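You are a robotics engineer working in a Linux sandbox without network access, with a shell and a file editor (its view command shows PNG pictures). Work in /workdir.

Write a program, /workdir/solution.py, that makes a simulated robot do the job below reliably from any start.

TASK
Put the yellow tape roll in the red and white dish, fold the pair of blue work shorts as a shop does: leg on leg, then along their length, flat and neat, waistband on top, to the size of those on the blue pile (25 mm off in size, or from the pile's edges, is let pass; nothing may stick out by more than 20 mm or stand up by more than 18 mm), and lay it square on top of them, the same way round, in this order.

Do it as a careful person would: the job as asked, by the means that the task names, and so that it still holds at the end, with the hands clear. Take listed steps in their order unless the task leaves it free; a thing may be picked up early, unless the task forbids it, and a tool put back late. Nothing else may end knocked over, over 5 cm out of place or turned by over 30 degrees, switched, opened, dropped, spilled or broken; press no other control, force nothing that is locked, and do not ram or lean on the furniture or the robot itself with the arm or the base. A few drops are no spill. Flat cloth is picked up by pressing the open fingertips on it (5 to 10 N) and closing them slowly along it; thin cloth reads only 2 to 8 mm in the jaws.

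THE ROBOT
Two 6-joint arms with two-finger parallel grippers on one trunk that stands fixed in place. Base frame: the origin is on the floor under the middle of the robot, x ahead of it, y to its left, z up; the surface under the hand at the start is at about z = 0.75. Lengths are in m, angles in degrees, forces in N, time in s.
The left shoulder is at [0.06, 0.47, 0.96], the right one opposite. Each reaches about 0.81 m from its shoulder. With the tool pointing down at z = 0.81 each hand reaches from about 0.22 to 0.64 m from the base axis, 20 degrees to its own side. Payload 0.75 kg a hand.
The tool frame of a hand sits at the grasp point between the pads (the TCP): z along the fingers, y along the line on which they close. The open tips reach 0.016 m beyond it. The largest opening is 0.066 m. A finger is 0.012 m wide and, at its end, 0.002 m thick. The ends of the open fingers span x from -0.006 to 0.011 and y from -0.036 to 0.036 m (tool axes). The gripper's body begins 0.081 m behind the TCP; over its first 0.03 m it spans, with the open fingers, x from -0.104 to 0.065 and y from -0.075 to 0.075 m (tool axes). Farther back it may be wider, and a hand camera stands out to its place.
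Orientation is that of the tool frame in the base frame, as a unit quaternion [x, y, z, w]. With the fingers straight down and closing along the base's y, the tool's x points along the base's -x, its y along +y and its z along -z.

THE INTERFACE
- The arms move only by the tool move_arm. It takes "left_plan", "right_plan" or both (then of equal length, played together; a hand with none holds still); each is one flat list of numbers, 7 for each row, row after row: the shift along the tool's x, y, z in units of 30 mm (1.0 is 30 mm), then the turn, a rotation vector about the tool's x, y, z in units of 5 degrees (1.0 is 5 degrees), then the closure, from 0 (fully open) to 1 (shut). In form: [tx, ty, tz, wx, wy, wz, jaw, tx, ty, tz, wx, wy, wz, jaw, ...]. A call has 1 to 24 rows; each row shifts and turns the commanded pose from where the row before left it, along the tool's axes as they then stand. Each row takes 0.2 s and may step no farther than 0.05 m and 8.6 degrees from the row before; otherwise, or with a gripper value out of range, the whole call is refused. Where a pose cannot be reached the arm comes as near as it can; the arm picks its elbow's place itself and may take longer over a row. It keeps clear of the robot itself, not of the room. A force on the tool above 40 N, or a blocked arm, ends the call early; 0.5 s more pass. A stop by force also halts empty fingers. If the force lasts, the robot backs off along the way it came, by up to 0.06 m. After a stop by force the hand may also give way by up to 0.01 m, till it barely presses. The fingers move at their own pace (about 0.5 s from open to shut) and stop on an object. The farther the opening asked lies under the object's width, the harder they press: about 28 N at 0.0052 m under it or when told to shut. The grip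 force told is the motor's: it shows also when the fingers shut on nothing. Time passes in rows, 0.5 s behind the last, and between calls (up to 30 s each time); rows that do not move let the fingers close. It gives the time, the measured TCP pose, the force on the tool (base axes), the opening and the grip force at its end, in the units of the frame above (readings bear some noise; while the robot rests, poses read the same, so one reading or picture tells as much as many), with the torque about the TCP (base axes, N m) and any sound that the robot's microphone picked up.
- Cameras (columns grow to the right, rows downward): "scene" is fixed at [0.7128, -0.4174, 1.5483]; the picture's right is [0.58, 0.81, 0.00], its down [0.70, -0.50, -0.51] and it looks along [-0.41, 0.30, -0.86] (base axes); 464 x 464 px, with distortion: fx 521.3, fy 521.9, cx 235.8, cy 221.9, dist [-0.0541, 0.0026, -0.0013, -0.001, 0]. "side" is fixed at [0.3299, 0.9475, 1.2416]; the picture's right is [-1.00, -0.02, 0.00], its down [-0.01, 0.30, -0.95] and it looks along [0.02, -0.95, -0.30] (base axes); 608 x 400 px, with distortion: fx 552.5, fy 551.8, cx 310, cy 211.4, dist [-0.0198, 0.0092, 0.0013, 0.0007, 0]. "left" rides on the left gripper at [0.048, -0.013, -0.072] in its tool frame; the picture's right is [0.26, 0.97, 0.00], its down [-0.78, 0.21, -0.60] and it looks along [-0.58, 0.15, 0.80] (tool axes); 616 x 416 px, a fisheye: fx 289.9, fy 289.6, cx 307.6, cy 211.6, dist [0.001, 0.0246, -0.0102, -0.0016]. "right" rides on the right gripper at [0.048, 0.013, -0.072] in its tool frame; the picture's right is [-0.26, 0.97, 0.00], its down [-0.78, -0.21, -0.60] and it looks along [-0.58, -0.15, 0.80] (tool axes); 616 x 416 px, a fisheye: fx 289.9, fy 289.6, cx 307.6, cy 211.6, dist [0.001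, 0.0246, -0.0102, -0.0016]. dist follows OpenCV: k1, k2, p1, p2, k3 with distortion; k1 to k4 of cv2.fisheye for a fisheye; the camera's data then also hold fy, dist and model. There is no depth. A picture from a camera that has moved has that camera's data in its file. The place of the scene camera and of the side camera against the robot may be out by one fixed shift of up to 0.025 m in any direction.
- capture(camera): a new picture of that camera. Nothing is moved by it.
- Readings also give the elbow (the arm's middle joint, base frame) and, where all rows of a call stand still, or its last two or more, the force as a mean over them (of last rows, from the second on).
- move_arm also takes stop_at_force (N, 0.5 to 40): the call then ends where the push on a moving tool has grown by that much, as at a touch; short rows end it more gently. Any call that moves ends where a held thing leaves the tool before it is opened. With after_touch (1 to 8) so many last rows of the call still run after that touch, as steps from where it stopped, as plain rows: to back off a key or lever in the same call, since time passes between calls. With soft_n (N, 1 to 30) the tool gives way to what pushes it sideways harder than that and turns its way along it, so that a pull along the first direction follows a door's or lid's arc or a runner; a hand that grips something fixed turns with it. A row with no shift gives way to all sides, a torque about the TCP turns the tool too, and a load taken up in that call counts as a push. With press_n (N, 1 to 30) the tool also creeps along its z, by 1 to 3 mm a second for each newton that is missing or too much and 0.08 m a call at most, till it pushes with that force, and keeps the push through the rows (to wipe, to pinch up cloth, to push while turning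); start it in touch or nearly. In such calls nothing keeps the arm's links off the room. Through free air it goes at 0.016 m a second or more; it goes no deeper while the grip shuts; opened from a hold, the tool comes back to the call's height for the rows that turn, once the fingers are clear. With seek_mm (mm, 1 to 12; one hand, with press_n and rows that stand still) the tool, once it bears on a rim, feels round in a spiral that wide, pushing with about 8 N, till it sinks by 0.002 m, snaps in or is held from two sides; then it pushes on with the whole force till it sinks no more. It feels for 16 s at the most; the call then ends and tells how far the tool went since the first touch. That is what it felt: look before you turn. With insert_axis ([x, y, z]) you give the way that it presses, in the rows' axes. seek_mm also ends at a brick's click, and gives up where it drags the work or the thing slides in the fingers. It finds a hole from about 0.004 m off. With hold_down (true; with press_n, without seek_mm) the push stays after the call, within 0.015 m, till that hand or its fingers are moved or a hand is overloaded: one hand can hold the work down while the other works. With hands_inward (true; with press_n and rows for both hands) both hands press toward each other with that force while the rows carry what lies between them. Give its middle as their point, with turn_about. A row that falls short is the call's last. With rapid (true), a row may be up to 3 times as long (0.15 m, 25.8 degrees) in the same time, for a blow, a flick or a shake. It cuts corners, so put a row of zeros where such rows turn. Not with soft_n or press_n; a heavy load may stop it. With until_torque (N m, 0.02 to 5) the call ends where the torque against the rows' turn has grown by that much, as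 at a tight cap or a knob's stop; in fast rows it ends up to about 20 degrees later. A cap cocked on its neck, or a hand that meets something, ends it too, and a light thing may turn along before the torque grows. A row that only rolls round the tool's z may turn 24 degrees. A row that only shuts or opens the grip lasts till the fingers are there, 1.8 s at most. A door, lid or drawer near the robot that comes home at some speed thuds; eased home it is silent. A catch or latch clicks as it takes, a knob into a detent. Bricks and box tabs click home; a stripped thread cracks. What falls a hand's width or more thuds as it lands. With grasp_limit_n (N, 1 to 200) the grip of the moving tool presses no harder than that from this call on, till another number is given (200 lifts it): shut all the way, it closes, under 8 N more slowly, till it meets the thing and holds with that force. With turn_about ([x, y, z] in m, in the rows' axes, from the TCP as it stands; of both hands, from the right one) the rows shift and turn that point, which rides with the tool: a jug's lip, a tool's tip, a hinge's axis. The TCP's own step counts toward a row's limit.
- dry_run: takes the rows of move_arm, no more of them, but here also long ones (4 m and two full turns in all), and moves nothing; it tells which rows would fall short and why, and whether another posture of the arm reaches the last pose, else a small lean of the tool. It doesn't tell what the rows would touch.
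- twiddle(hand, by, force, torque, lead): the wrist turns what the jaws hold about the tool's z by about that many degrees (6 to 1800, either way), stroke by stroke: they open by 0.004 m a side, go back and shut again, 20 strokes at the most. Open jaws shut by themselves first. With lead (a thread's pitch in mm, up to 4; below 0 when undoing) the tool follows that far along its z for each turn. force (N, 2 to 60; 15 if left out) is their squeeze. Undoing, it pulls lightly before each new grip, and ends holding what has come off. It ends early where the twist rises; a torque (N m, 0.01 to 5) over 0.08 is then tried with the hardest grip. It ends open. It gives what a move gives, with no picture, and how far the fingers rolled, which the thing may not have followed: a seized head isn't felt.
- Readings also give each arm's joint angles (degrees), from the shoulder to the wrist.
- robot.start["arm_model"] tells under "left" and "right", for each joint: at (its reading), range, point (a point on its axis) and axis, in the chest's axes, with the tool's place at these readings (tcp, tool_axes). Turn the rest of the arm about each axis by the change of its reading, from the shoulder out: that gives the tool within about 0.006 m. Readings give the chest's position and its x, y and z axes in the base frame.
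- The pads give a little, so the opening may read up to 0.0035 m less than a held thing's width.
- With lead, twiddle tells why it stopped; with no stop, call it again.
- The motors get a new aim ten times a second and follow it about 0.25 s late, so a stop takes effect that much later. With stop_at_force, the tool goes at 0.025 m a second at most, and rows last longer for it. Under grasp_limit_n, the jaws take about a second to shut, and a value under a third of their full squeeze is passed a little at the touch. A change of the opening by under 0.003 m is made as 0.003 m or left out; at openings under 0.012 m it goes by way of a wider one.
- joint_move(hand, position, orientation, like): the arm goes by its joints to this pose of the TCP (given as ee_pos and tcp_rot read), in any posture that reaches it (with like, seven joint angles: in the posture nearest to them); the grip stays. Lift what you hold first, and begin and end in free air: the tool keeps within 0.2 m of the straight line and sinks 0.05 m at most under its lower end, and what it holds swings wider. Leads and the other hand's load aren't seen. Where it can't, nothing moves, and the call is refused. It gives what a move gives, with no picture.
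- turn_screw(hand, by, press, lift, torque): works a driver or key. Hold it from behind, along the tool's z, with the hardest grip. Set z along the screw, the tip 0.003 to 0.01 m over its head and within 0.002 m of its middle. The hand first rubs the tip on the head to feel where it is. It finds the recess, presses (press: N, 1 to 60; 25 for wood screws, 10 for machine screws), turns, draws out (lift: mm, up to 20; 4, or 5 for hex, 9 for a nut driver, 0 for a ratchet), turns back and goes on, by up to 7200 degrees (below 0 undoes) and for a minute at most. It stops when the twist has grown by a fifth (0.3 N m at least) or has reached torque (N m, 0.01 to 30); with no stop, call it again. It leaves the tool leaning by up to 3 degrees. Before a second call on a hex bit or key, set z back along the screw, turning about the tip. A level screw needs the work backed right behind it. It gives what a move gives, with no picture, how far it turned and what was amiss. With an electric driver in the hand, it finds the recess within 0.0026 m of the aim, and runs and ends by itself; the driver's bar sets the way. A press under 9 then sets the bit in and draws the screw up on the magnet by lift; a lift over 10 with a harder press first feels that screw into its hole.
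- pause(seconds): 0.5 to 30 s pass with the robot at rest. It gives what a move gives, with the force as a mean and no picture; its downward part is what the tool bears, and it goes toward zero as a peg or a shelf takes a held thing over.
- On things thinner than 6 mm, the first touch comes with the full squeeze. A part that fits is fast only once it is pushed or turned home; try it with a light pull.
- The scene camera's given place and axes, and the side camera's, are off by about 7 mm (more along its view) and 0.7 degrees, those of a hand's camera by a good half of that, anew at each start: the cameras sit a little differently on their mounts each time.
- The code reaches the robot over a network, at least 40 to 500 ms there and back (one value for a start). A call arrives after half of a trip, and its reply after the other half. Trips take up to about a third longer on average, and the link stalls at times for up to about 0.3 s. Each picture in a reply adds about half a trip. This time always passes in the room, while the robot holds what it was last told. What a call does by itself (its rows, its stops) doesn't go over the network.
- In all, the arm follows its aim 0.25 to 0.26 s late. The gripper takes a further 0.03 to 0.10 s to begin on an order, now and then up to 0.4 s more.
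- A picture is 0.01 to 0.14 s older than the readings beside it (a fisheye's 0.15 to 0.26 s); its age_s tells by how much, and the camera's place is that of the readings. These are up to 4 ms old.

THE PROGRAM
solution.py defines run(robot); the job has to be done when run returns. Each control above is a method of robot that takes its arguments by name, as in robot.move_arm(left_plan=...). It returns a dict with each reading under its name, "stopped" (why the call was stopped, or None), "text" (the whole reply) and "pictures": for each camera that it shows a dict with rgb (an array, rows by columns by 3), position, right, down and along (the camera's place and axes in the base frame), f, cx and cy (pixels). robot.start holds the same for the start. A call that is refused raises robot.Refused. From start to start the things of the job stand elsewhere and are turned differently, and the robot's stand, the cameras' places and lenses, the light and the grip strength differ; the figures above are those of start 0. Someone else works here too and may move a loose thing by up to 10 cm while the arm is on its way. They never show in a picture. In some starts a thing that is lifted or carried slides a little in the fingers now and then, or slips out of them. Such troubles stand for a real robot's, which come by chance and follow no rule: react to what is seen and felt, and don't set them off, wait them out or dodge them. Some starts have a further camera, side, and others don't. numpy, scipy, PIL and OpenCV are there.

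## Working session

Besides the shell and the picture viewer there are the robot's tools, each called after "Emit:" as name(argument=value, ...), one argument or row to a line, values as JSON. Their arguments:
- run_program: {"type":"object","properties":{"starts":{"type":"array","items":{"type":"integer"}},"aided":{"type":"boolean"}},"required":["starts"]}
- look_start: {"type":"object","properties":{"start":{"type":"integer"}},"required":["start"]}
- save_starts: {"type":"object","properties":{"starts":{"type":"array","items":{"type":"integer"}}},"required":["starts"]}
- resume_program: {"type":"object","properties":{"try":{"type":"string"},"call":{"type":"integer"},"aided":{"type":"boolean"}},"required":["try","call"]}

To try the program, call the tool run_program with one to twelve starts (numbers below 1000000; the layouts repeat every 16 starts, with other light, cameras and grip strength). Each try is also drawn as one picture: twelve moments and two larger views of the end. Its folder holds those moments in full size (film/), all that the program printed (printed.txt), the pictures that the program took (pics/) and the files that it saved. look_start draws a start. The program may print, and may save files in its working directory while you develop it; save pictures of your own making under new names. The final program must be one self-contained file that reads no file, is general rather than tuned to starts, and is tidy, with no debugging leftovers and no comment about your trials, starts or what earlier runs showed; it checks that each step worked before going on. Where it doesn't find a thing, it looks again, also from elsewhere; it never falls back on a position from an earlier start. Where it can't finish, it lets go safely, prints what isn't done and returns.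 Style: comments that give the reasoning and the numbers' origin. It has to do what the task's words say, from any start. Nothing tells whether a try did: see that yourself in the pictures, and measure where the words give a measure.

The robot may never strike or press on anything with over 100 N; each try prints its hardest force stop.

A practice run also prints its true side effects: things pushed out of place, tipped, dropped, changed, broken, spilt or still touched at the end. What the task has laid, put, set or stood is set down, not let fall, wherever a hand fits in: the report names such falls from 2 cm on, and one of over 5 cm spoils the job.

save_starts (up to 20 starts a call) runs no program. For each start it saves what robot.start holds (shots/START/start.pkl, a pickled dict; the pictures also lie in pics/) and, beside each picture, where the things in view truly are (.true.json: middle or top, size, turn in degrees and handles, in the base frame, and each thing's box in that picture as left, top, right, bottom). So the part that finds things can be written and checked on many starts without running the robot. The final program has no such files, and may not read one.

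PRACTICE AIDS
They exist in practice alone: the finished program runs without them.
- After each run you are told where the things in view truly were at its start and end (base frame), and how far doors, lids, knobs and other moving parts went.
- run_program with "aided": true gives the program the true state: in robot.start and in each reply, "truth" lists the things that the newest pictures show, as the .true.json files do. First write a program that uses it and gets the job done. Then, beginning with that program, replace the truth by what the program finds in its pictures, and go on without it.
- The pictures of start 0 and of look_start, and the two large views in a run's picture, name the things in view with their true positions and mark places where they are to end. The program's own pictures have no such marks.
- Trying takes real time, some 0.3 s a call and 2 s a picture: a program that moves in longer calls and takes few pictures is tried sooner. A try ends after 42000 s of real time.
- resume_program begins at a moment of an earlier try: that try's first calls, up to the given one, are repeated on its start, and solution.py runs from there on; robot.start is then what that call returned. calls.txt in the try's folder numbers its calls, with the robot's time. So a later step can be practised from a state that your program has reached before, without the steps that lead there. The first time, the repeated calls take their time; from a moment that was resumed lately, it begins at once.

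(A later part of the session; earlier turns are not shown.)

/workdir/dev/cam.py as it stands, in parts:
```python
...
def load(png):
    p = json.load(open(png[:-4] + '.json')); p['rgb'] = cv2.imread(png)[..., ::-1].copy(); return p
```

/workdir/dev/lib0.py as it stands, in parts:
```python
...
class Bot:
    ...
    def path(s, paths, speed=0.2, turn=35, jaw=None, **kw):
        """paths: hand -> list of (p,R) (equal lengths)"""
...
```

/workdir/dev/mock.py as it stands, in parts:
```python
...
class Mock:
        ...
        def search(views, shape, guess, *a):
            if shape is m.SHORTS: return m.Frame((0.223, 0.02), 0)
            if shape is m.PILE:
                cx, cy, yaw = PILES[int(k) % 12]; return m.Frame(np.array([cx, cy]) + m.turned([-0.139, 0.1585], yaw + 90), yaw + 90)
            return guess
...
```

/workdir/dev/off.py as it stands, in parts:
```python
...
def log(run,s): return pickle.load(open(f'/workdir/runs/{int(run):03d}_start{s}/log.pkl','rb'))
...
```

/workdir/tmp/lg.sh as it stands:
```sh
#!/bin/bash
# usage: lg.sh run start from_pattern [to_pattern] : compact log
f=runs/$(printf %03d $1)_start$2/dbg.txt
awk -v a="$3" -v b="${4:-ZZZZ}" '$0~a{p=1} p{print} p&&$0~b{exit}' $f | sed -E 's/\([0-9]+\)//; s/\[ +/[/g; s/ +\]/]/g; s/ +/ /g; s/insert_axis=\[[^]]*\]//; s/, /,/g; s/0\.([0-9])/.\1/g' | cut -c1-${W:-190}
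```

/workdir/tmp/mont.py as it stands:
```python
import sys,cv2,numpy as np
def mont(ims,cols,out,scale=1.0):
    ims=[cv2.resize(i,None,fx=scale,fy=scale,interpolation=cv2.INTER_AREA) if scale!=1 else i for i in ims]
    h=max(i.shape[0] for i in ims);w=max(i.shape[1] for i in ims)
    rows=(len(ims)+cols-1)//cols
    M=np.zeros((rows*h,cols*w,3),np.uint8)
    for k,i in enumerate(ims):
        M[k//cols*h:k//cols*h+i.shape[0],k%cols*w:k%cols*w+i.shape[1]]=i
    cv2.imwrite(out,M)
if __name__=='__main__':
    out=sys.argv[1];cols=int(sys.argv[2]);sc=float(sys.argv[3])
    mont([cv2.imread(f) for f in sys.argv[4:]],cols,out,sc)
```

```bash
cd /workdir; grep -h "STOP" runs/016_start*/dbg.txt | grep -v set_tape | sed -E 's/p=.*F=/F=/; s/; the commanded pose.*//' | awk '{$2="";print}' | cut -c1-210 | grep -v " R n" ; echo; for k in 1 6 10; do grep -E "draw_round:877|lay_flap:894" runs/016_start$k/dbg.txt | cut -c1-330; done
```

```text
135  touch:627 grip L n=4 F=[-3 -1 3] w=0.0659 g=0 press_n=8 STOP stopped in row 4 (left hand): the force on the tool passed its limit at 40 N (the readings are from after the stop)
98  pinch:640 shut L n=3 F=[-3 3 4] w=0.0210 g=2 press_n=8 STOP stopped in row 2 (left hand): the held thing left the tool
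109  fold_along_length:984 move L n=15 F=[ 2 -1 0] w=0.0080 g=0 STOP stopped in row 10 (left hand): the held thing left the tool
136  pat:1071 move L n=2 F=[-2 -2 12] w=0.0658 g=0 STOP stopped in row 1 (left hand): the force on the tool passed its limit at 47 N (the readings are from after the stop)
131  touch:627 grip L n=4 F=[-2 2 5] w=0.0659 g=0 press_n=8 STOP stopped in row 4 (left hand): the force on the tool passed its limit at 40 N (the readings are from after the stop)
123  touch:627 grip L n=4 F=[2 0 1] w=0.0657 g=0 press_n=8 STOP stopped in row 3 (left hand): the force on the tool passed its limit at 40 N (the readings are from after the stop)
92  pinch:640 shut L n=3 F=[ 2 -4 4] w=0.0207 g=2 press_n=8 STOP stopped in row 2 (left hand): the held thing left the tool

 58 t=66.6(1179) draw_round:877 move L n=24 p=[0.692 0.168 0.821] d=[ 407 -209  -34] F=[-1  0 -6] w=0.0020 g=34  
 58 t=66.6(1179) draw_round:877 move R n=24 p=[0.267 0.116 0.868] d=[ 133  145 -155] F=[-2 -8 -1] w=0.0036 g=23  
 59 t=68.0(1228) draw_round:877 move L n=1 p=[0.678 0.183 0.817] d=[ 393 -194  -38] F=[17 -8 -4] w=0.0020 g=34  
 59 t=68.0(1228) draw_round:877 move R n=1 p=[0.268 0.113 0.854] d=[ 135  142 -169] F=[ 5 19 -2] w=0.0034 g=30  
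 61 t=71.0(1332) lay_flap:894 move L n=18 p=[0.601 0.217 0.866] d=[76 11 76] F=[-8  3  0] w=0.0020 g=33  
 61 t=71.0(1332) lay_flap:894 move R n=18 p=[ 0.27  -0.066  0.873] d=[-99 131  83] F=[ 6 13  0] w=0.0048 g=1  
 54 t=59.0(1004) draw_round:877 move L n=24 p=[0.675 0.162 0.813] d=[ 393 -218  -44] F=[-4  2 -6] w=0.0040 g=30  
 54 t=59.0(1004) draw_round:877 move R n=24 p=[0.274 0.112 0.853] d=[ 140  141 -170] F=[ 2  9 -5] w=0.0033 g=30  
 55 t=59.8(1030) draw_round:877 move L n=1 p=[0.663 0.178 0.812] d=[ 381 -201  -44] F=[21 -8 -5] w=0.0040 g=29  
 55 t=59.8(1030) draw_round:877 move R n=1 p=[0.276 0.107 0.854] d=[ 142  136 -169] F=[ 8 24 -1] w=0.0033 g=31  
 57 t=62.5(1128) lay_flap:894 move L n=18 p=[0.6   0.22  0.873] d=[72 16 83] F=[-7  2  0] w=0.0039 g=30  
 57 t=62.5(1128) lay_flap:894 move R n=18 p=[ 0.273 -0.065  0.876] d=[-97 132  86] F=[ 7 12 -2] w=0.0033 g=30  
 55 t=64.0(1212) draw_round:877 move L n=24 p=[0.642 0.176 0.856] d=[ 356 -203    1] F=[19 -8 -5] w=0.0032 g=31  
 55 t=64.0(1212) draw_round:877 move R n=24 p=[0.231 0.131 0.989] d=[102 157 -34] F=[ 0 -4 -2] w=0.0035 g=33  
 57 t=66.8(1300) lay_flap:894 move L n=17 p=[0.589 0.216 0.88 ] d=[66 12 90] F=[0 0 0] w=0.0032 g=30  
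 57 t=66.8(1300) lay_flap:894 move R n=17 p=[ 0.255 -0.033  0.892] d=[-108  163  102] F=[ 4 11 -1] w=0.0032 g=33  
```

```bash
cd /workdir; ls runs/010_start0; for k in 0 2 3 4 8; do echo == $k; grep -n -i -E "pinch|shut|grip" runs/010_start$k/dbg.txt | head -14 | cut -c1-170; done; sed -n 1,115p dev/lib0.py | grep -n -A16 "def pinch"
```

```text
calls.txt
dbg.txt
film
film.png
log.pkl
pics
printed.txt
solution.py
== 0
7:scoop shut t=17.3(224) left p=[0.6708 0.2118 0.7827] dcmd=[-5  3 -9] z=[ 0.35 -0.56 -0.75] F=[-2.6, -0.2, -2.5] w=0.0000 g=21
13:scoop shut t=25.4(334) left p=[0.6661 0.176  0.7748] dcmd=[-2  4 -6] z=[ 0.36 -0.56 -0.75] F=[8.7, -2.9, -0.2] w=0.0029 g=28
16:shut t=37.4(648) right p=[0.2499 0.1028 0.7721] dcmd=[8 4 0] z=[ 0.06  0.06 -1.  ] F=[-4.6, -12.7, 9.8] w=0.0047 g=4
17:   truth pinched [[0.229, 0.11, 0.751], [0.223, -0.298, 0.754], [0.703, -0.179, 0.755], [0.679, 0.185, 0.774]] top 0.792 neck [0.702, 0.02, 0.752]
44:shut t=88.9(1998) left p=[0.2817 0.0577 0.7719] dcmd=[  2  -3 -12] z=[ 0.14 -0.1  -0.99] F=[-5.0, 8.6, 11.3] w=0.0072 g=20
45:shut t=88.9(1998) right p=[ 0.4508 -0.0542  0.7721] dcmd=[ -1   3 -11] z=[-0.13  0.1  -0.99] F=[2.1, 1.3, 10.4] w=0.0076 g=25
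46:   truth pinched2 [[0.389, -0.22, 0.788], [0.401, -0.249, 0.753], [0.55, 0.192, 0.755], [0.547, 0.175, 0.765]] top 0.789 neck [0.392, 0.286, 0.77]
61:pack shut t=116.2(2501) left p=[0.3978 0.112  0.7827] dcmd=[ -5   5 -13] z=[-0.01 -0.75 -0.66] F=[1.4, -0.2, -1.2] w=0.0065 g=28
== 2
7:scoop shut t=16.7(241) left p=[0.6668 0.2157 0.7811] dcmd=[ -5   4 -14] z=[ 0.35 -0.45 -0.82] F=[5.1, -1.9, 0.2] w=0.0028 g=24
10:shut t=24.1(494) right p=[0.2364 0.1041 0.7678] dcmd=[ 4  3 -4] z=[ 0.03  0.04 -1.  ] F=[5.4, 20.2, 12.3] w=0.0059 g=18
11:   truth pinched [[0.218, 0.108, 0.751], [0.223, -0.298, 0.754], [0.703, -0.178, 0.755], [0.675, 0.21, 0.77]] top 0.786 neck [0.702, 0.02, 0.752]
38:shut t=73.4(1895) left p=[0.2804 0.0387 0.7704] dcmd=[  5  -4 -12] z=[ 0.13 -0.11 -0.99] F=[-3.6, 5.4, 13.7] w=0.0099 g=24
39:shut t=73.4(1895) right p=[ 0.4458 -0.0771  0.7698] dcmd=[  0   6 -12] z=[-0.12  0.11 -0.99] F=[-1.0, -1.7, 12.4] w=0.0087 g=24
40:   truth pinched2 [[0.405, -0.25, 0.78], [0.403, -0.263, 0.752], [0.553, 0.153, 0.755], [0.542, 0.146, 0.768]] top 0.788 neck [0.394, 0.258, 0.77]
55:pack shut t=99.0(2317) left p=[0.3924 0.1787 0.7941] dcmd=[ -6   4 -11] z=[-0.19 -0.74 -0.65] F=[-1.9, -0.5, -5.6] w=0.0000 g=19
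== 3
8:scoop shut t=20.3(361) left p=[0.6728 0.1937 0.7991] dcmd=[-4  1 -9] z=[ 0.35 -0.56 -0.75] F=[-8.2, 1.1, -1.6] w=0.0028 g=33
11:shut t=31.9(689) right p=[0.2436 0.1092 0.7745] dcmd=[6 6 2] z=[ 0.06  0.07 -1.  ] F=[-0.1, -0.4, 9.8] w=0.0035 g=4
12:   truth pinched [[0.22, 0.118, 0.752], [0.223, -0.298, 0.754], [0.703, -0.179, 0.755], [0.673, 0.198, 0.802]] top 0.802 neck [0.703, 0.02, 0.752]
39:shut t=88.7(1999) left p=[0.2996 0.0622 0.7737] dcmd=[  2  -1 -10] z=[ 0.13 -0.09 -0.99] F=[-5.7, 7.3, 11.9] w=0.0040 g=33
40:shut t=88.7(1999) right p=[ 0.4721 -0.0528  0.779 ] dcmd=[-2  1 -5] z=[-0.13  0.1  -0.99] F=[-8.3, -8.7, 12.0] w=0.0090 g=33
41:   truth pinched2 [[0.393, -0.206, 0.78], [0.424, -0.245, 0.753], [0.58, 0.195, 0.754], [0.582, 0.184, 0.768]] top 0.785 neck [0.427, 0.301, 0.77]
56:pack shut t=119.9(2591) left p=[0.3875 0.1144 0.793 ] dcmd=[-4  2 -9] z=[ 0.08 -0.75 -0.65] F=[2.2, -3.4, -5.4] w=0.0097 g=32
== 4
6:scoop shut t=17.1(260) left p=[0.6606 0.179  0.7687] dcmd=[ -4  -3 -14] z=[ 0.35 -0.68 -0.65] F=[6.7, -1.8, -0.7] w=0.0047 g=27
9:shut t=27.9(606) right p=[0.245  0.1045 0.7716] dcmd=[4 2 0] z=[ 0.05  0.05 -1.  ] F=[3.3, 12.7, 11.3] w=0.0039 g=4
10:   truth pinched [[0.227, 0.109, 0.751], [0.223, -0.298, 0.754], [0.703, -0.179, 0.755], [0.672, 0.184, 0.765]] top 0.785 neck [0.703, 0.02, 0.752]
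37:shut t=78.5(1778) left p=[0.281  0.0571 0.7728] dcmd=[ 3 -3 -8] z=[ 0.14 -0.1  -0.99] F=[-1.5, 2.3, 11.1] w=0.0125 g=26
38:shut t=78.5(1778) right p=[ 0.4527 -0.0543  0.7739] dcmd=[ 1  4 -9] z=[-0.12  0.1  -0.99] F=[-1.2, -0.9, 11.0] w=0.0074 g=27
39:   truth pinched2 [[0.394, -0.214, 0.788], [0.397, -0.245, 0.754], [0.547, 0.194, 0.756], [0.538, 0.172, 0.766]] top 0.788 neck [0.387, 0.282, 0.773]
54:pack shut t=104.7(2284) left p=[0.3814 0.1267 0.7823] dcmd=[ -6   5 -13] z=[ 0.02 -0.65 -0.76] F=[-0.4, 0.2, -0.9] w=0.0070 g=27
== 8
8:scoop shut t=18.3(302) left p=[0.6775 0.1829 0.7844] dcmd=[ 2  5 -1] z=[ 0.38 -0.46 -0.8 ] F=[6.5, -3.2, -0.6] w=0.0027 g=33
11:shut t=27.1(601) right p=[0.2475 0.1093 0.7695] dcmd=[ 9  5 -3] z=[ 0.07  0.08 -0.99] F=[2.1, 7.1, 12.0] w=0.0032 g=33
12:   truth pinched [[0.224, 0.105, 0.751], [0.223, -0.298, 0.754], [0.703, -0.179, 0.755], [0.671, 0.19, 0.787]] top 0.789 neck [0.703, 0.02, 0.752]
39:shut t=79.2(1878) left p=[0.3001 0.0575 0.7736] dcmd=[  3  -4 -10] z=[ 0.14 -0.11 -0.98] F=[-2.6, 1.6, 13.8] w=0.0083 g=20
40:shut t=79.2(1878) right p=[ 0.4566 -0.0464  0.7696] dcmd=[  0   5 -12] z=[-0.11  0.11 -0.99] F=[2.1, 0.7, 14.4] w=0.0075 g=28
41:   truth pinched2 [[0.417, -0.214, 0.772], [0.41, -0.235, 0.753], [0.573, 0.197, 0.754], [0.577, 0.179, 0.77]] top 0.787 neck [0.427, 0.298, 0.775]
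54:pack shut t=112.8(2614) left p=[0.3854 0.0286 0.7786] dcmd=[ 3  2 -4] z=[ 0.18 -0.8  -0.58] F=[2.8, -1.9, 4.6] w=0.0075 g=10
81:    def pinch(s, hands, press=7, n=2):
82-        s.press(hands, press)
83-        s.still({h: list(np.linspace(s.jaw[h], 1, n + 1)[1:]) for h in hands}, press_n=press)
84-        for h in hands: s.say(h, 'shut'); s.sync(h)
85-    def say(s, h, tag=''):
86-        p, R = s.pose(h)
87-        dbg('%s t=%.1f(%d) %s p=%s dcmd=%s z=%s F=%s w=%.4f g=%.0f' % (tag, s.r['t'], time.time() - s.t0, h, p, np.round((p - s.cmd[h][0]) * 1000).astype(int), np.round(R[:, 2], 2), s.r[h + '_contact_force'], s.r[h + '_gripper_width'], s.r[h + '_grip_force']))
88-    def cap(s, *cams, tag=''):
89-        for c in cams:
90-            try: r = s.robot.capture(camera=c)
91-            except s.robot.Refused: continue
92-            r['state'] = {k: v for k, v in s.r.items() if k not in ('pictures', 'text')}
93-            s.LOG.append(('cap ' + c + ' ' + tag, r))
94-        s.truth(r, tag)
95-        return r['pictures'][c]
96-    def truth(s, r, tag=''):
97-        for o in r.get('truth', []):
```

```bash
cd /workdir; sed -n 50,60p runs/016_start6/calls.txt | cut -c1-600; python - <<'E'
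import pickle
L=pickle.load(open('runs/016_start6/log.pkl','rb'))
for e in L:
    if 'draw_round:877' in e[0]: print({k:v for k,v in e[1].items()})
E
```

```text
50 54.8 s move_arm
51 57.0 s move_arm
52 57.1 s capture
53 57.3 s capture
54 59.0 s move_arm
55 59.8 s move_arm
56 59.9 s capture
57 62.5 s move_arm
58 63.9 s move_arm
59 64.7 s move_arm
60 65.7 s move_arm
{'stopped': None, 't': 59.0, 'left_ee_pos': [0.6751, 0.1615, 0.8127], 'left_tcp_rot': [-0.32, 0.895, -0.296, 0.098], 'left_contact_force': [-4.3, 1.5, -6.0], 'left_torque': [-0.18, -0.23, 0.11], 'left_gripper_width': 0.004, 'left_grip_force': 30.1, 'left_joint angles': [21.7, 62.0, 0.0, 42.4, 24.6, 45.9, 48.4], 'left_elbow': [0.3321, 0.3621, 1.048], 'right_ee_pos': [0.2736, 0.1123, 0.8532], 'right_tcp_rot': [-0.459, 0.886, 0.015, 0.06], 'right_contact_force': [2.5, 9.3, -4.6], 'right_torque': [0.24, -0.16, 0.0], 'right_gripper_width': 0.0033, 'right_grip_force': 30.3, 'right_joint angles': [70.9, 68.2, 0.0, 15.0, -3.4, 90.6, 15.8], 'right_elbow': [0.158, -0.186, 1.0158], 'right hand out of reach, approached as far as the arm can': 'row 5 (row 5: the arm is stretched; short by 0.009 m and 0.0 degrees)', "left joints allow a turn about the tool's z of": [220.0, -120.0], "right joints allow a turn about the tool's z of": [150.0, -190.0], 'chest position': [-0.0, -0.0, 0.96], 'chest axes': [[1.0, 0.0, 0.0], [0.0, 1.0, 0.0], [0.0, 0.0, 1.0]], 'truth': [{'name': 'yellow tape roll', 'centre': [0.276, -0.408, 0.767], 'size': [0.062, 0.062, 0.019], 'yaw': -92.0, 'tilt': 0, 'foot_top_z': [0.758, 0.777]}, {'name': 'pocket dish', 'top': [0.28, -0.403, 0.758], 'size': [0.064, 0.064], 'yaw': -98.0}, {'name': 'pair of blue work shorts', 'centre': [0.466, -0.013, 0.764], 'corners': [[0.703, -0.179, 0.755], [0.688, 0.169, 0.81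], [0.248, 0.118, 0.831], [0.223, -0.298, 0.754]], 'top_z': 0.863, 'own_corners': [[0.248, 0.118, 0.831], [0.223, -0.298, 0.754], [0.703, -0.179, 0.755], [0.688, 0.169, 0.81]], 'lies_open': 0.83, 'neck': [0.703, 0.02, 0.754]}, {'name': 'folded pair of blue work shorts', 'centre': [0.367, 0.533, 0.758], 'size': [0.317, 0.278, 0.016], 'yaw': -92.0, 'tilt': 0, 'foot_top_z': [0.75, 0.766]}], 'pictures': {}}
{'stopped': None, 't': 59.8, 'left_ee_pos': [0.663, 0.1778, 0.8122], 'left_tcp_rot': [-0.332, 0.892, -0.29, 0.096], 'left_contact_force': [21.0, -8.3, -5.2], 'left_torque': [0.01, 0.27, -0.09], 'left_gripper_width': 0.004, 'left_grip_force': 29.4, 'left_joint angles': [20.8, 57.0, 0.0, 52.3, 26.0, 42.0, 46.6], 'left_elbow': [0.3251, 0.3691, 1.0728], 'right_ee_pos': [0.2756, 0.107, 0.8539], 'right_tcp_rot': [-0.466, 0.883, 0.015, 0.057], 'right_contact_force': [7.9, 23.5, -1.3], 'right_torque': [-0.31, 0.0, -0.06], 'right_gripper_width': 0.0033, 'right_grip_force': 30.6, 'right_joint angles': [70.6, 63.8, 0.0, 23.7, -3.2, 86.6, 14.9], 'right_elbow': [0.1579, -0.1908, 1.0389], "left joints allow a turn about the tool's z of": [220.0, -130.0], "right joints allow a turn about the tool's z of": [160.0, -190.0], 'chest position': [-0.0, -0.0, 0.96], 'chest axes': [[1.0, 0.0, 0.0], [0.0, 1.0, 0.0], [0.0, 0.0, 1.0]], 'truth': [{'name': 'yellow tape roll', 'centre': [0.276, -0.408, 0.767], 'size': [0.062, 0.062, 0.019], 'yaw': -92.0, 'tilt': 0, 'foot_top_z': [0.758, 0.777]}, {'name': 'pocket dish', 'top': [0.28, -0.403, 0.758], 'size': [0.064, 0.064], 'yaw': -98.0}, {'name': 'pair of blue work shorts', 'centre': [0.464, -0.01, 0.762], 'corners': [[0.706, -0.168, 0.755], [0.671, 0.191, 0.817], [0.246, 0.102, 0.817], [0.229, -0.299, 0.753]], 'top_z': 0.85, 'own_corners': [[0.246, 0.102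, 0.817], [0.229, -0.299, 0.753], [0.706, -0.168, 0.755], [0.676, 0.186, 0.809]], 'lies_open': 0.81, 'neck': [0.695, 0.03, 0.767]}], 'pictures': {}}
```

```bash
cd /workdir; for k in 5 7; do echo "== $k"; W=170 tmp/lg.sh 16 $k "find_strip:921" "fold2" | grep -v -E "cap (right|scene) find_strip|approach|touch:62[34]" ; done;  python - <<'E'
import pickle,glob
for k in range(12):
    L=pickle.load(open(f'runs/016_start{k}/log.pkl','rb'))
    for e in L:
        for a,b in e[1].items():
            if 'reach' in a or 'short' in str(a): print(k,e[0],a[:30],b)
E
```

```text
== 5
 84 cap left find_strip:921 corners [[.345,-.213,.771],[.369,-.276,.754],[.564,.177,.755],[.542,.176,.773]] top .797 neck [.407,.293,.76]
 fit STRIP guess [.108 -.079] 49.5 -> [.116 -.086] 51.2 seen 1.39 left w=[-2.3 3.7 5.4] dp=[-2. 3. 5.] right w=[-3.4 -2.4 -2.3] dp=[1. -3. 0.] scene w=[-.4 -.5 -.4] dp=[9
 89 t=119.5 touch:627 grip L n=4 p=[.276 .044 .772] d=[2 -3 1] F=[-1 3 12] w=.0658 g=0 press_n=8 
 89 t=119.5 touch:627 grip R n=4 p=[.439 -.083 .776] d=[1 3 5] F=[-12 -10 12] w=.0660 g=2 press_n=8 
 90 t=126.8 pinch:640 shut L n=3 p=[.276 .041 .772] d=[2 -5 0] F=[-2 2 11] w=.0102 g=30 press_n=8 
 90 t=126.8 pinch:640 shut R n=3 p=[.441 -.079 .776] d=[3 6 0] F=[-6 -6 11] w=.0079 g=15 press_n=8 
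 91 t=127.8 pinch:640 shut L n=1 p=[.276 .041 .772] d=[2 -5 0] F=[-1 1 12] w=.0102 g=30 press_n=8 
 91 t=127.8 pinch:640 shut R n=1 p=[.442 -.079 .776] d=[4 6 0] F=[-7 -5 11] w=.0079 g=15 press_n=8 
 92 t=128.7 pinch:640 shut L n=1 p=[.276 .041 .772] d=[2 -5 0] F=[-1 2 12] w=.0102 g=30 press_n=8 
 92 t=128.7 pinch:640 shut R n=1 p=[.442 -.079 .776] d=[4 6 0] F=[-6 -5 10] w=.0079 g=15 press_n=8 
 93 t=129.6 pinch:640 shut L n=1 p=[.276 .041 .772] d=[2 -5 0] F=[-1 2 12] w=.0102 g=30 press_n=8 
 93 t=129.6 pinch:640 shut R n=1 p=[.442 -.079 .776] d=[4 6 0] F=[-6 -4 11] w=.0079 g=15 press_n=8 
 94 t=134.9 fold_along_length:982 move L n=22 p=[.575 .17 1.042] d=[1 -8 2] F=[-6 2 0] w=.0097 g=0 
 94 t=134.9 fold_along_length:982 move R n=22 p=[.516 -.016 1.035] d=[6 5 -5] F=[17 15 4] w=.0065 g=1 
 95 t=138.4 fold_along_length:984 move L n=14 p=[.322 .26 .802] d=[4 -2 7] F=[8 -5 -4] w=.0097 g=0 
 95 t=138.4 fold_along_length:984 move R n=14 p=[.261 .066 .803] d=[8 3 8] F=[2 1 4] w=.0069 g=2 
 96 t=139.5 fold_along_length:987 grip R n=1 p=[.258 .066 .801] d=[0 2 1] F=[-2 -7 3] w=.0329 g=0 
 97 t=141.3 fold_along_length:988 move R n=5 p=[.276 .054 .924] d=[-6 1 -6] F=[-1 0 -5] w=.0329 g=0 
== fold_along_length
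 98 cap scene fold2 corners [[.347,-.021,.774],[.572,-.127,.755],[.672,.05,.757],[.5,.131,.751]] top .819 neck [.48,.09,.752]
== 7
 87 cap left find_strip:921 corners [[.374,-.261,.771],[.382,-.275,.753],[.567,.184,.755],[.553,.171,.766]] top .792 neck [.41,.294,.765]
 fit STRIP guess [.124 -.087] 5.4 -> [.131 -.092] 51.9 seen 1.38 left w=[-5.7 .6 -1.4] dp=[-3. 4. 5.] right w=[-1.3 -1.8 -1.9] dp=[2. -3. -0.] scene w=[-1. -.4 -1.5] dp=[
 93 t=109.6 touch:627 grip L n=4 p=[.288 .042 .768] d=[1 -1 -3] F=[-5 11 16] w=.0656 g=1 press_n=8 
 93 t=109.6 touch:627 grip R n=4 p=[.455 -.086 .773] d=[2 1 1] F=[-5 -5 13] w=.0660 g=0 press_n=8 
 94 t=116.8 pinch:640 shut L n=3 p=[.29 .04 .768] d=[3 -3 0] F=[-1 1 11] w=.0074 g=26 press_n=8 
 94 t=116.8 pinch:640 shut R n=3 p=[.457 -.084 .772] d=[4 3 -1] F=[-1 0 12] w=.0068 g=11 press_n=8 
 95 t=117.5 pinch:640 shut L n=1 p=[.29 .04 .768] d=[3 -3 0] F=[-1 2 12] w=.0074 g=26 press_n=8 
 95 t=117.5 pinch:640 shut R n=1 p=[.457 -.084 .772] d=[4 3 0] F=[0 1 10] w=.0068 g=11 press_n=8 
 96 t=118.3 pinch:640 shut L n=1 p=[.29 .04 .768] d=[3 -3 0] F=[0 2 12] w=.0074 g=27 press_n=8 
 96 t=118.3 pinch:640 shut R n=1 p=[.457 -.084 .772] d=[4 3 0] F=[0 0 11] w=.0068 g=11 press_n=8 
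 97 t=119.0 pinch:640 shut L n=1 p=[.29 .04 .768] d=[3 -3 0] F=[-1 2 11] w=.0074 g=27 press_n=8 
 97 t=119.0 pinch:640 shut R n=1 p=[.457 -.084 .772] d=[4 3 0] F=[-1 0 11] w=.0068 g=11 press_n=8 
 98 t=124.6 fold_along_length:982 move L n=24 p=[.57 .061 1.039] d=[-31 -5 -1] F=[-13 9 -4] w=.0070 g=0 
 98 t=124.6 fold_along_length:982 move R n=24 p=[.475 -.111 1.037] d=[9 -16 -3] F=[-5 -5 -8] w=.0070 g=5 
 99 t=125.6 fold_along_length:982 move L n=2 p=[.604 .06 1.04] d=[3 -6 0] F=[-6 4 0] w=.0070 g=0 
 99 t=125.6 fold_along_length:982 move R n=2 p=[.469 -.093 1.042] d=[3 2 2] F=[-15 -12 -9] w=.0068 g=5 
100 t=129.1 fold_along_length:984 move L n=15 p=[.395 .236 .801] d=[1 -3 6] F=[9 -6 -5] w=.0070 g=0 
100 t=129.1 fold_along_length:984 move R n=15 p=[.268 .074 .796] d=[8 -4 1] F=[-4 -15 3] w=.0072 g=6 
101 t=13.7 fold_along_length:987 grip R n=1 p=[.268 .075 .796] d=[4 -1 0] F=[1 0 0] w=.0332 g=0 
102 t=132.3 fold_along_length:988 move R n=5 p=[.279 .064 .925] d=[-3 4 -5] F=[-2 0 -6] w=.0332 g=0 
== fold_along_length
103 cap scene fold2 corners [[.318,-.035,.763],[.311,-.066,.753],[.396,-.164,.754],[.393,-.147,.768]] top .816 neck [.567,-.075,.763]
1 move draw_round:877 right hand out of reach, appro row 5 (row 5: the arm is stretched; short by 0.009 m and 0.0 degrees)
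1 move lay_flap:894 left hand out of reach, approa row 9 (row 9: the arm is stretched; short by 0.014 m and 3.0 degrees)
2 move approach:633 right hand out of reach, appro row 2 (row 2: the arm would meet the robot's body; short by 0.008 m and 0.0 degrees)
2 move touch:627 right hand out of reach, appro row 2 (row 2: the arm would meet the robot's body; short by 0.0 m and 0.0 degrees)
2 move pinch:640 right hand out of reach, appro row 1 (row 1: the arm would meet the robot's body; short by 0.0 m and 0.0 degrees)
2 move pinch:640 right hand out of reach, appro row 1 (row 1: the arm would meet the robot's body; short by 0.0 m and 0.0 degrees)
2 move pinch:640 right hand out of reach, appro row 1 (row 1: the arm would meet the robot's body; short by 0.0 m and 0.0 degrees)
2 move pinch:640 right hand out of reach, appro row 1 (row 1: the arm would meet the robot's body; short by 0.0 m and 0.0 degrees)
6 move draw_round:877 right hand out of reach, appro row 5 (row 5: the arm is stretched; short by 0.009 m and 0.0 degrees)
6 move lay_flap:894 left hand out of reach, approa row 9 (row 9: the arm is stretched; short by 0.018 m and 4.0 degrees)
7 move touch:627 right hand out of reach, appro row 4 (row 4: the arm would meet the robot's body; short by 0.0 m and 0.0 degrees)
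7 move pinch:640 right hand out of reach, appro row 1 (row 1: the arm would meet the robot's body; short by 0.0 m and 0.0 degrees)
7 move pinch:640 right hand out of reach, appro row 1 (row 1: the arm would meet the robot's body; short by 0.0 m and 0.0 degrees)
7 move pinch:640 right hand out of reach, appro row 1 (row 1: the arm would meet the robot's body; short by 0.0 m and 0.0 degrees)
7 move touch:627 left hand out of reach, approa row 2 (row 2: the arm would meet the robot's body; short by 0.0 m and 0.0 degrees)
8 move touch:627 right hand out of reach, appro row 3 (row 3: the arm would meet the robot's body; short by 0.0 m and 0.0 degrees)
8 move pinch:640 right hand out of reach, appro row 1 (row 1: the arm would meet the robot's body; short by 0.0 m and 0.0 degrees)
8 move pinch:640 right hand out of reach, appro row 1 (row 1: the arm would meet the robot's body; short by 0.0 m and 0.0 degrees)
8 move pinch:640 right hand out of reach, appro row 1 (row 1: the arm would meet the robot's body; short by 0.0 m and 0.0 degrees)
10 move touch:627 right hand out of reach, appro row 2 (row 2: the arm would meet the robot's body; short by 0.0 m and 0.0 degrees)
10 move pinch:640 right hand out of reach, appro row 1 (row 1: the arm would meet the robot's body; short by 0.0 m and 0.0 degrees)
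10 move pinch:640 right hand out of reach, appro row 1 (row 1: the arm would meet the robot's body; short by 0.0 m and 0.0 degrees)
10 move draw_round:877 right hand out of reach, appro row 9 (row 9: the arm is stretched; short by 0.019 m and 2.0 degrees)
10 move lay_flap:894 left hand out of reach, approa row 8 (row 8: joint 2 at its end (1 is at the shoulder); short by 0.018 m and 4.0 degrees)
```

```bash
cd /workdir; cat dev/off.py; cat > tmp/tow.py <<'E'
import pickle,sys,numpy as np
np.set_printoptions(precision=3,suppress=True,linewidth=200)
run=int(sys.argv[1])
def rot(p,a):
    c,s=np.cos(np.radians(a)),np.sin(np.radians(a)); return np.asarray(p)@np.array([[c,s],[-s,c]])
OWN=np.array([(0.202,-0.317),(0.202,-0.317),(0.278,-0.194),(0.278,-0.194),(0.278,0)])
def frame(o):
    P=np.array(o['own_corners']+[o['neck']])[:,:2]
    A=OWN-OWN.mean(0);B=P-P.mean(0)
    a=np.degrees(np.arctan2((A[:,0]*B[:,1]-A[:,1]*B[:,0]).sum(),(A*B).sum()))
    org=P.mean(0)-rot(OWN.mean(0),a)
    return org,a,rot(P-org,-a)-OWN
for k in sys.argv[2].split(','):
    L=pickle.load(open(f'runs/{run:03d}_start{k}/log.pkl','rb'))
    pile=None
    for e in L:
        for o in e[1].get('truth',[]):
            if o['name'].startswith('folded') and o['centre'][2]>0.77: pile=o
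    pa=pile['yaw']+90; po=np.array(pile['centre'][:2])+rot([-0.139,0.1585],pa)
    print('== start',k,'pile',po,pa)
    for e in L:
        if e[0].startswith('cap') and any(t in e[0] for t in ('scene fold2','watch_tow','placed','left end')):
            o=[o for o in e[1]['truth'] if o['name'].startswith('pair')]
            if not o: continue
            org,a,res=frame(o[0]); tcp=np.array(e[1]['state']['left_ee_pos'])
            print(e[0][4:22].ljust(18),'org',org,'a %.1f'%a,'tcp',tcp,'own',rot(tcp[:2]-org,-a),'res',np.round(res*1000).astype(int).tolist(),'top',o[0]['top_z'])
            if 'end' in e[0]:
                P=np.array(o[0]['own_corners']+[o[0]['neck']])[:,:2]
                print('   in pile frame minus ideal',np.round((rot(P-po,-pa)-OWN)*1000).astype(int).tolist())
E
python tmp/tow.py 16 4,9,11,6
```

```text
"""offline helpers: load the program's vision on logged pictures"""
import sys,pickle,glob,json,numpy as np,cv2,time
exec(open('/workdir/src/a_base.py').read()+open('/workdir/src/b_vision.py').read())
np.set_printoptions(precision=1,suppress=True,linewidth=200)
def log(run,s): return pickle.load(open(f'/workdir/runs/{int(run):03d}_start{s}/log.pkl','rb'))
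def starts(run): return sorted(int(d.split('start')[1]) for d in glob.glob(f'/workdir/runs/{int(run):03d}_start*'))
def entry(L,cam,tag): return [e for e in L if e[0]==f'cap {cam} {tag}'][-1]
def view(L,cam,tag,error=np.zeros(6),sd=4.0):
    r=entry(L,cam,tag)[1]; st=r['state']
    if cam in HANDS: return View(cam,r['pictures'][cam],error,[np.radians(sd)]*3+[0.004]*3,(np.array(st[cam+'_ee_pos']),Rotation.from_quat(st[cam+'_tcp_rot']).as_matrix()),st[cam+'_gripper_width'])
    return View(cam,r['pictures'][cam],error,[np.radians(0.8)]*3+[0.015]*3)
def truths(L,name): return [o for e in L for o in e[1].get('truth',[]) if o['name']==name]
def pile_truth(L):
    o=max(truths(L,'folded pair of blue work shorts'),key=lambda o:o['centre'][2]); a=o['yaw_deg' if 'yaw_deg' in o else [k for k in o if 'turn' in k or 'yaw' in k][0]]+90
    return Frame(np.array(o['centre'][:2])+turned([-0.139,0.1585],a),a)
== start 4 pile [0.237 0.678] 2.0
scene fold2        org [0.47  0.312] a -53.5 tcp [0.395 0.237 0.801] own [ 0.016 -0.105] res [[-47, 15], [17, -23], [27, 10], [19, 12], [-16, -15]] top 0.798
right watch_tow:10 org [0.466 0.335] a -53.0 tcp [0.393 0.239 0.853] own [ 0.032 -0.116] res [[-47, 14], [16, -24], [29, 11], [18, 13], [-16, -14]] top 0.854
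right watch_tow:10 org [0.608 0.405] a -78.3 tcp [0.502 0.349 0.857] own [ 0.034 -0.114] res [[-47, 14], [15, -24], [30, 12], [18, 12], [-16, -14]] top 0.856
right watch_tow:10 org [0.64  0.548] a -67.0 tcp [0.558 0.483 0.854] own [ 0.028 -0.101] res [[-46, 14], [16, -26], [28, 12], [17, 13], [-14, -13]] top 0.853
right watch_tow:10 org [0.482 0.69 ] a -29.2 tcp [0.461 0.602 0.853] own [ 0.025 -0.088] res [[-42, 16], [15, -28], [26, 12], [12, 15], [-12, -14]] top 0.851
right watch_tow:10 org [0.363 0.701] a -8.1 tcp [0.373 0.607 0.857] own [ 0.023 -0.092] res [[-40, 18], [16, -25], [24, 10], [12, 12], [-12, -16]] top 0.856
right placed       org [0.241 0.692] a 7.5 tcp [0.295 0.639 0.957] own [ 0.047 -0.059] res [[-19, -8], [-3, -14], [20, 16], [7, 13], [-5, -7]] top 0.816
left end           org [0.24  0.692] a 7.6 tcp [0.406 0.534 1.075] own [ 0.143 -0.179] res [[-19, -9], [-3, -14], [21, 17], [6, 15], [-5, -7]] top 0.813
   in pile frame minus ideal [[16, 25], [32, 21], [41, 61], [27, 58], [-1, 34]]
== start 9 pile [0.22  0.695] 1.0
scene fold2        org [0.542 0.314] a -71.8 tcp [0.457 0.275 0.799] own [ 0.012 -0.092] res [[-21, 4], [5, 3], [24, 1], [5, 8], [-13, -16]] top 0.804
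right watch_tow:10 org [0.543 0.335] a -71.1 tcp [0.459 0.274 0.856] own [ 0.03 -0.1 ] res [[-21, 1], [5, 4], [23, 3], [5, 8], [-12, -16]] top 0.865
right watch_tow:10 org [0.629 0.453] a -77.4 tcp [0.537 0.402 0.852] own [ 0.03  -0.101] res [[-20, 0], [5, 4], [23, 2], [4, 9], [-11, -15]] top 0.861
right watch_tow:10 org [0.533 0.633] a -43.3 tcp [0.496 0.547 0.855] own [ 0.032 -0.088] res [[-19, 1], [8, 7], [19, 1], [1, 8], [-10, -16]] top 0.863
right watch_tow:10 org [0.36  0.717] a -11.1 tcp [0.367 0.623 0.858] own [ 0.024 -0.091] res [[-14, 7], [11, 9], [13, -3], [0, 6], [-9, -19]] top 0.867
right watch_tow:10 org [0.253 0.686] a 9.1 tcp [0.281 0.587 0.856] own [ 0.012 -0.103] res [[-11, 12], [11, 13], [10, -3], [-1, 3], [-10, -24]] top 0.866
right watch_tow:10 org [0.153 0.493] a 51.2 tcp [0.243 0.438 0.857] own [ 0.013 -0.104] res [[-12, 13], [10, 17], [19, -7], [-3, 1], [-13, -24]] top 0.866
right watch_tow:10 org [0.129 0.565] a 34.3 tcp [0.206 0.517 0.853] own [ 0.036 -0.083] res [[-13, 10], [5, 7], [21, -2], [-1, 3], [-12, -19]] top 0.862
right placed       org [0.189 0.734] a -2.1 tcp [0.266 0.653 0.953] own [ 0.079 -0.078] res [[-12, 5], [5, 8], [19, -1], [-3, 5], [-9, -17]] top 0.819
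left end           org [0.189 0.734] a -2.3 tcp [0.381 0.55  1.075] own [ 0.199 -0.177] res [[-12, 5], [6, 8], [19, -1], [-5, 4], [-9, -17]] top 0.819
   in pile frame minus ideal [[-60, 34], [-42, 36], [-23, 22], [-46, 29], [-40, 8]]
== start 11 pile [0.326 0.704] -4.0
scene fold2        org [0.329 0.347] a -26.0 tcp [0.321 0.259 0.804] own [ 0.031 -0.083] res [[-32, -17], [-3, -13], [32, 16], [14, 17], [-11, -4]] top 0.811
right watch_tow:10 org [0.318 0.369] a -26.2 tcp [0.318 0.261 0.855] own [ 0.048 -0.097] res [[-32, -18], [-3, -13], [31, 17], [14, 17], [-10, -3]] top 0.866
right watch_tow:10 org [0.506 0.439] a -65.4 tcp [0.442 0.35  0.854] own [ 0.055 -0.096] res [[-33, -18], [-3, -13], [32, 17], [14, 17], [-10, -2]] top 0.865
right watch_tow:10 org [0.653 0.485] a -82.0 tcp [0.575 0.426 0.852] own [ 0.047 -0.086] res [[-32, -21], [-2, -13], [29, 17], [12, 19], [-8, -2]] top 0.862
right watch_tow:10 org [0.637 0.64 ] a -55.5 tcp [0.598 0.559 0.848] own [ 0.044 -0.078] res [[-30, -19], [-1, -11], [28, 16], [11, 18], [-8, -3]] top 0.858
right watch_tow:10 org [0.461 0.725] a -19.1 tcp [0.473 0.637 0.856] own [ 0.041 -0.08 ] res [[-22, -14], [-1, -4], [21, 10], [10, 15], [-8, -7]] top 0.866
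right placed       org [0.314 0.733] a 2.6 tcp [0.377 0.661 0.956] own [ 0.06  -0.075] res [[-20, -15], [-3, -4], [25, 14], [4, 15], [-7, -10]] top 0.82
left end           org [0.314 0.733] a 2.5 tcp [0.476 0.542 1.077] own [ 0.154 -0.198] res [[-19, -14], [-3, -3], [25, 13], [4, 14], [-7, -10]] top 0.816
   in pile frame minus ideal [[3, 37], [18, 50], [28, 77], [8, 76], [-22, 49]]
== start 6 pile [0.234 0.699] 0.0
scene fold2        org [0.621 0.314] a -83.3 tcp [0.471 0.268 0.8  ] own [ 0.028 -0.154] res [[-87, -22], [45, 46], [22, -64], [55, 105], [-36, -66]] top 0.818
right watch_tow:10 org [0.623 0.314] a -83.9 tcp [0.477 0.266 0.826] own [ 0.033 -0.15 ] res [[-86, -21], [46, 46], [20, -63], [55, 103], [-35, -65]] top 0.831
right watch_tow:10 org [0.713 0.407] a -92.8 tcp [0.549 0.398 0.822] own [ 0.017 -0.163] res [[-78, -27], [45, 49], [19, -59], [44, 107], [-29, -70]] top 0.827
right watch_tow:10 org [0.614 0.642] a -52.8 tcp [0.506 0.541 0.82 ] own [ 0.014 -0.147] res [[-71, -34], [40, 52], [14, -58], [44, 107], [-27, -67]] top 0.828
right watch_tow:10 org [0.415 0.767] a -18.3 tcp [0.383 0.634 0.821] own [ 0.011 -0.137] res [[-57, -32], [32, 52], [7, -59], [41, 105], [-24, -65]] top 0.83
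right placed       org [0.251 0.772] a 3.9 tcp [0.28  0.669 0.956] own [ 0.022 -0.105] res [[-73, -32], [57, 56], [-8, -57], [43, 100], [-19, -67]] top 0.83
left end           org [0.253 0.773] a 3.9 tcp [0.39  0.558 1.077] own [ 0.123 -0.224] res [[-74, -32], [58, 56], [-8, -57], [44, 100], [-20, -67]] top 0.83
   in pile frame minus ideal [[-32, 52], [94, 149], [27, 37], [68, 196], [3, 25]]
```

```bash
cd /workdir; cat > tmp/seq.py <<'E'
# usage: seq.py out cols scale run start regex   all captures whose name matches
import sys,re,cv2,pickle,numpy as np
sys.path.insert(0,'tmp')
from mont import mont
out,cols,scale,run,starts,rx=sys.argv[1:7]
ims=[]
for s in starts.split(','):
  L=pickle.load(open(f'runs/{int(run):03d}_start{s}/log.pkl','rb'))
  for e in L:
    if e[0].startswith('cap') and re.search(rx,e[0]):
        cam=e[0].split()[1]
        im=cv2.cvtColor(np.asarray(e[1]['pictures'][cam]['rgb']),cv2.COLOR_RGB2BGR).copy()
        if cam in ('left','right') and len(sys.argv)>7: im=cv2.rotate(im,cv2.ROTATE_180)
        cv2.putText(im,f'{s} {e[0][4:]}',(5,25),0,0.7,(0,255,255),2); ims.append(im)
mont(ims,int(cols),out,float(scale))
E
python tmp/seq.py tmp/a.png 4 0.8 16 9 "fold2|watch_tow|placed|above|right end" r;  python tmp/seq.py tmp/b.png 4 0.8 16 4,11 "watch_tow|placed|above|right end" r
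```

```text
(no output)
```

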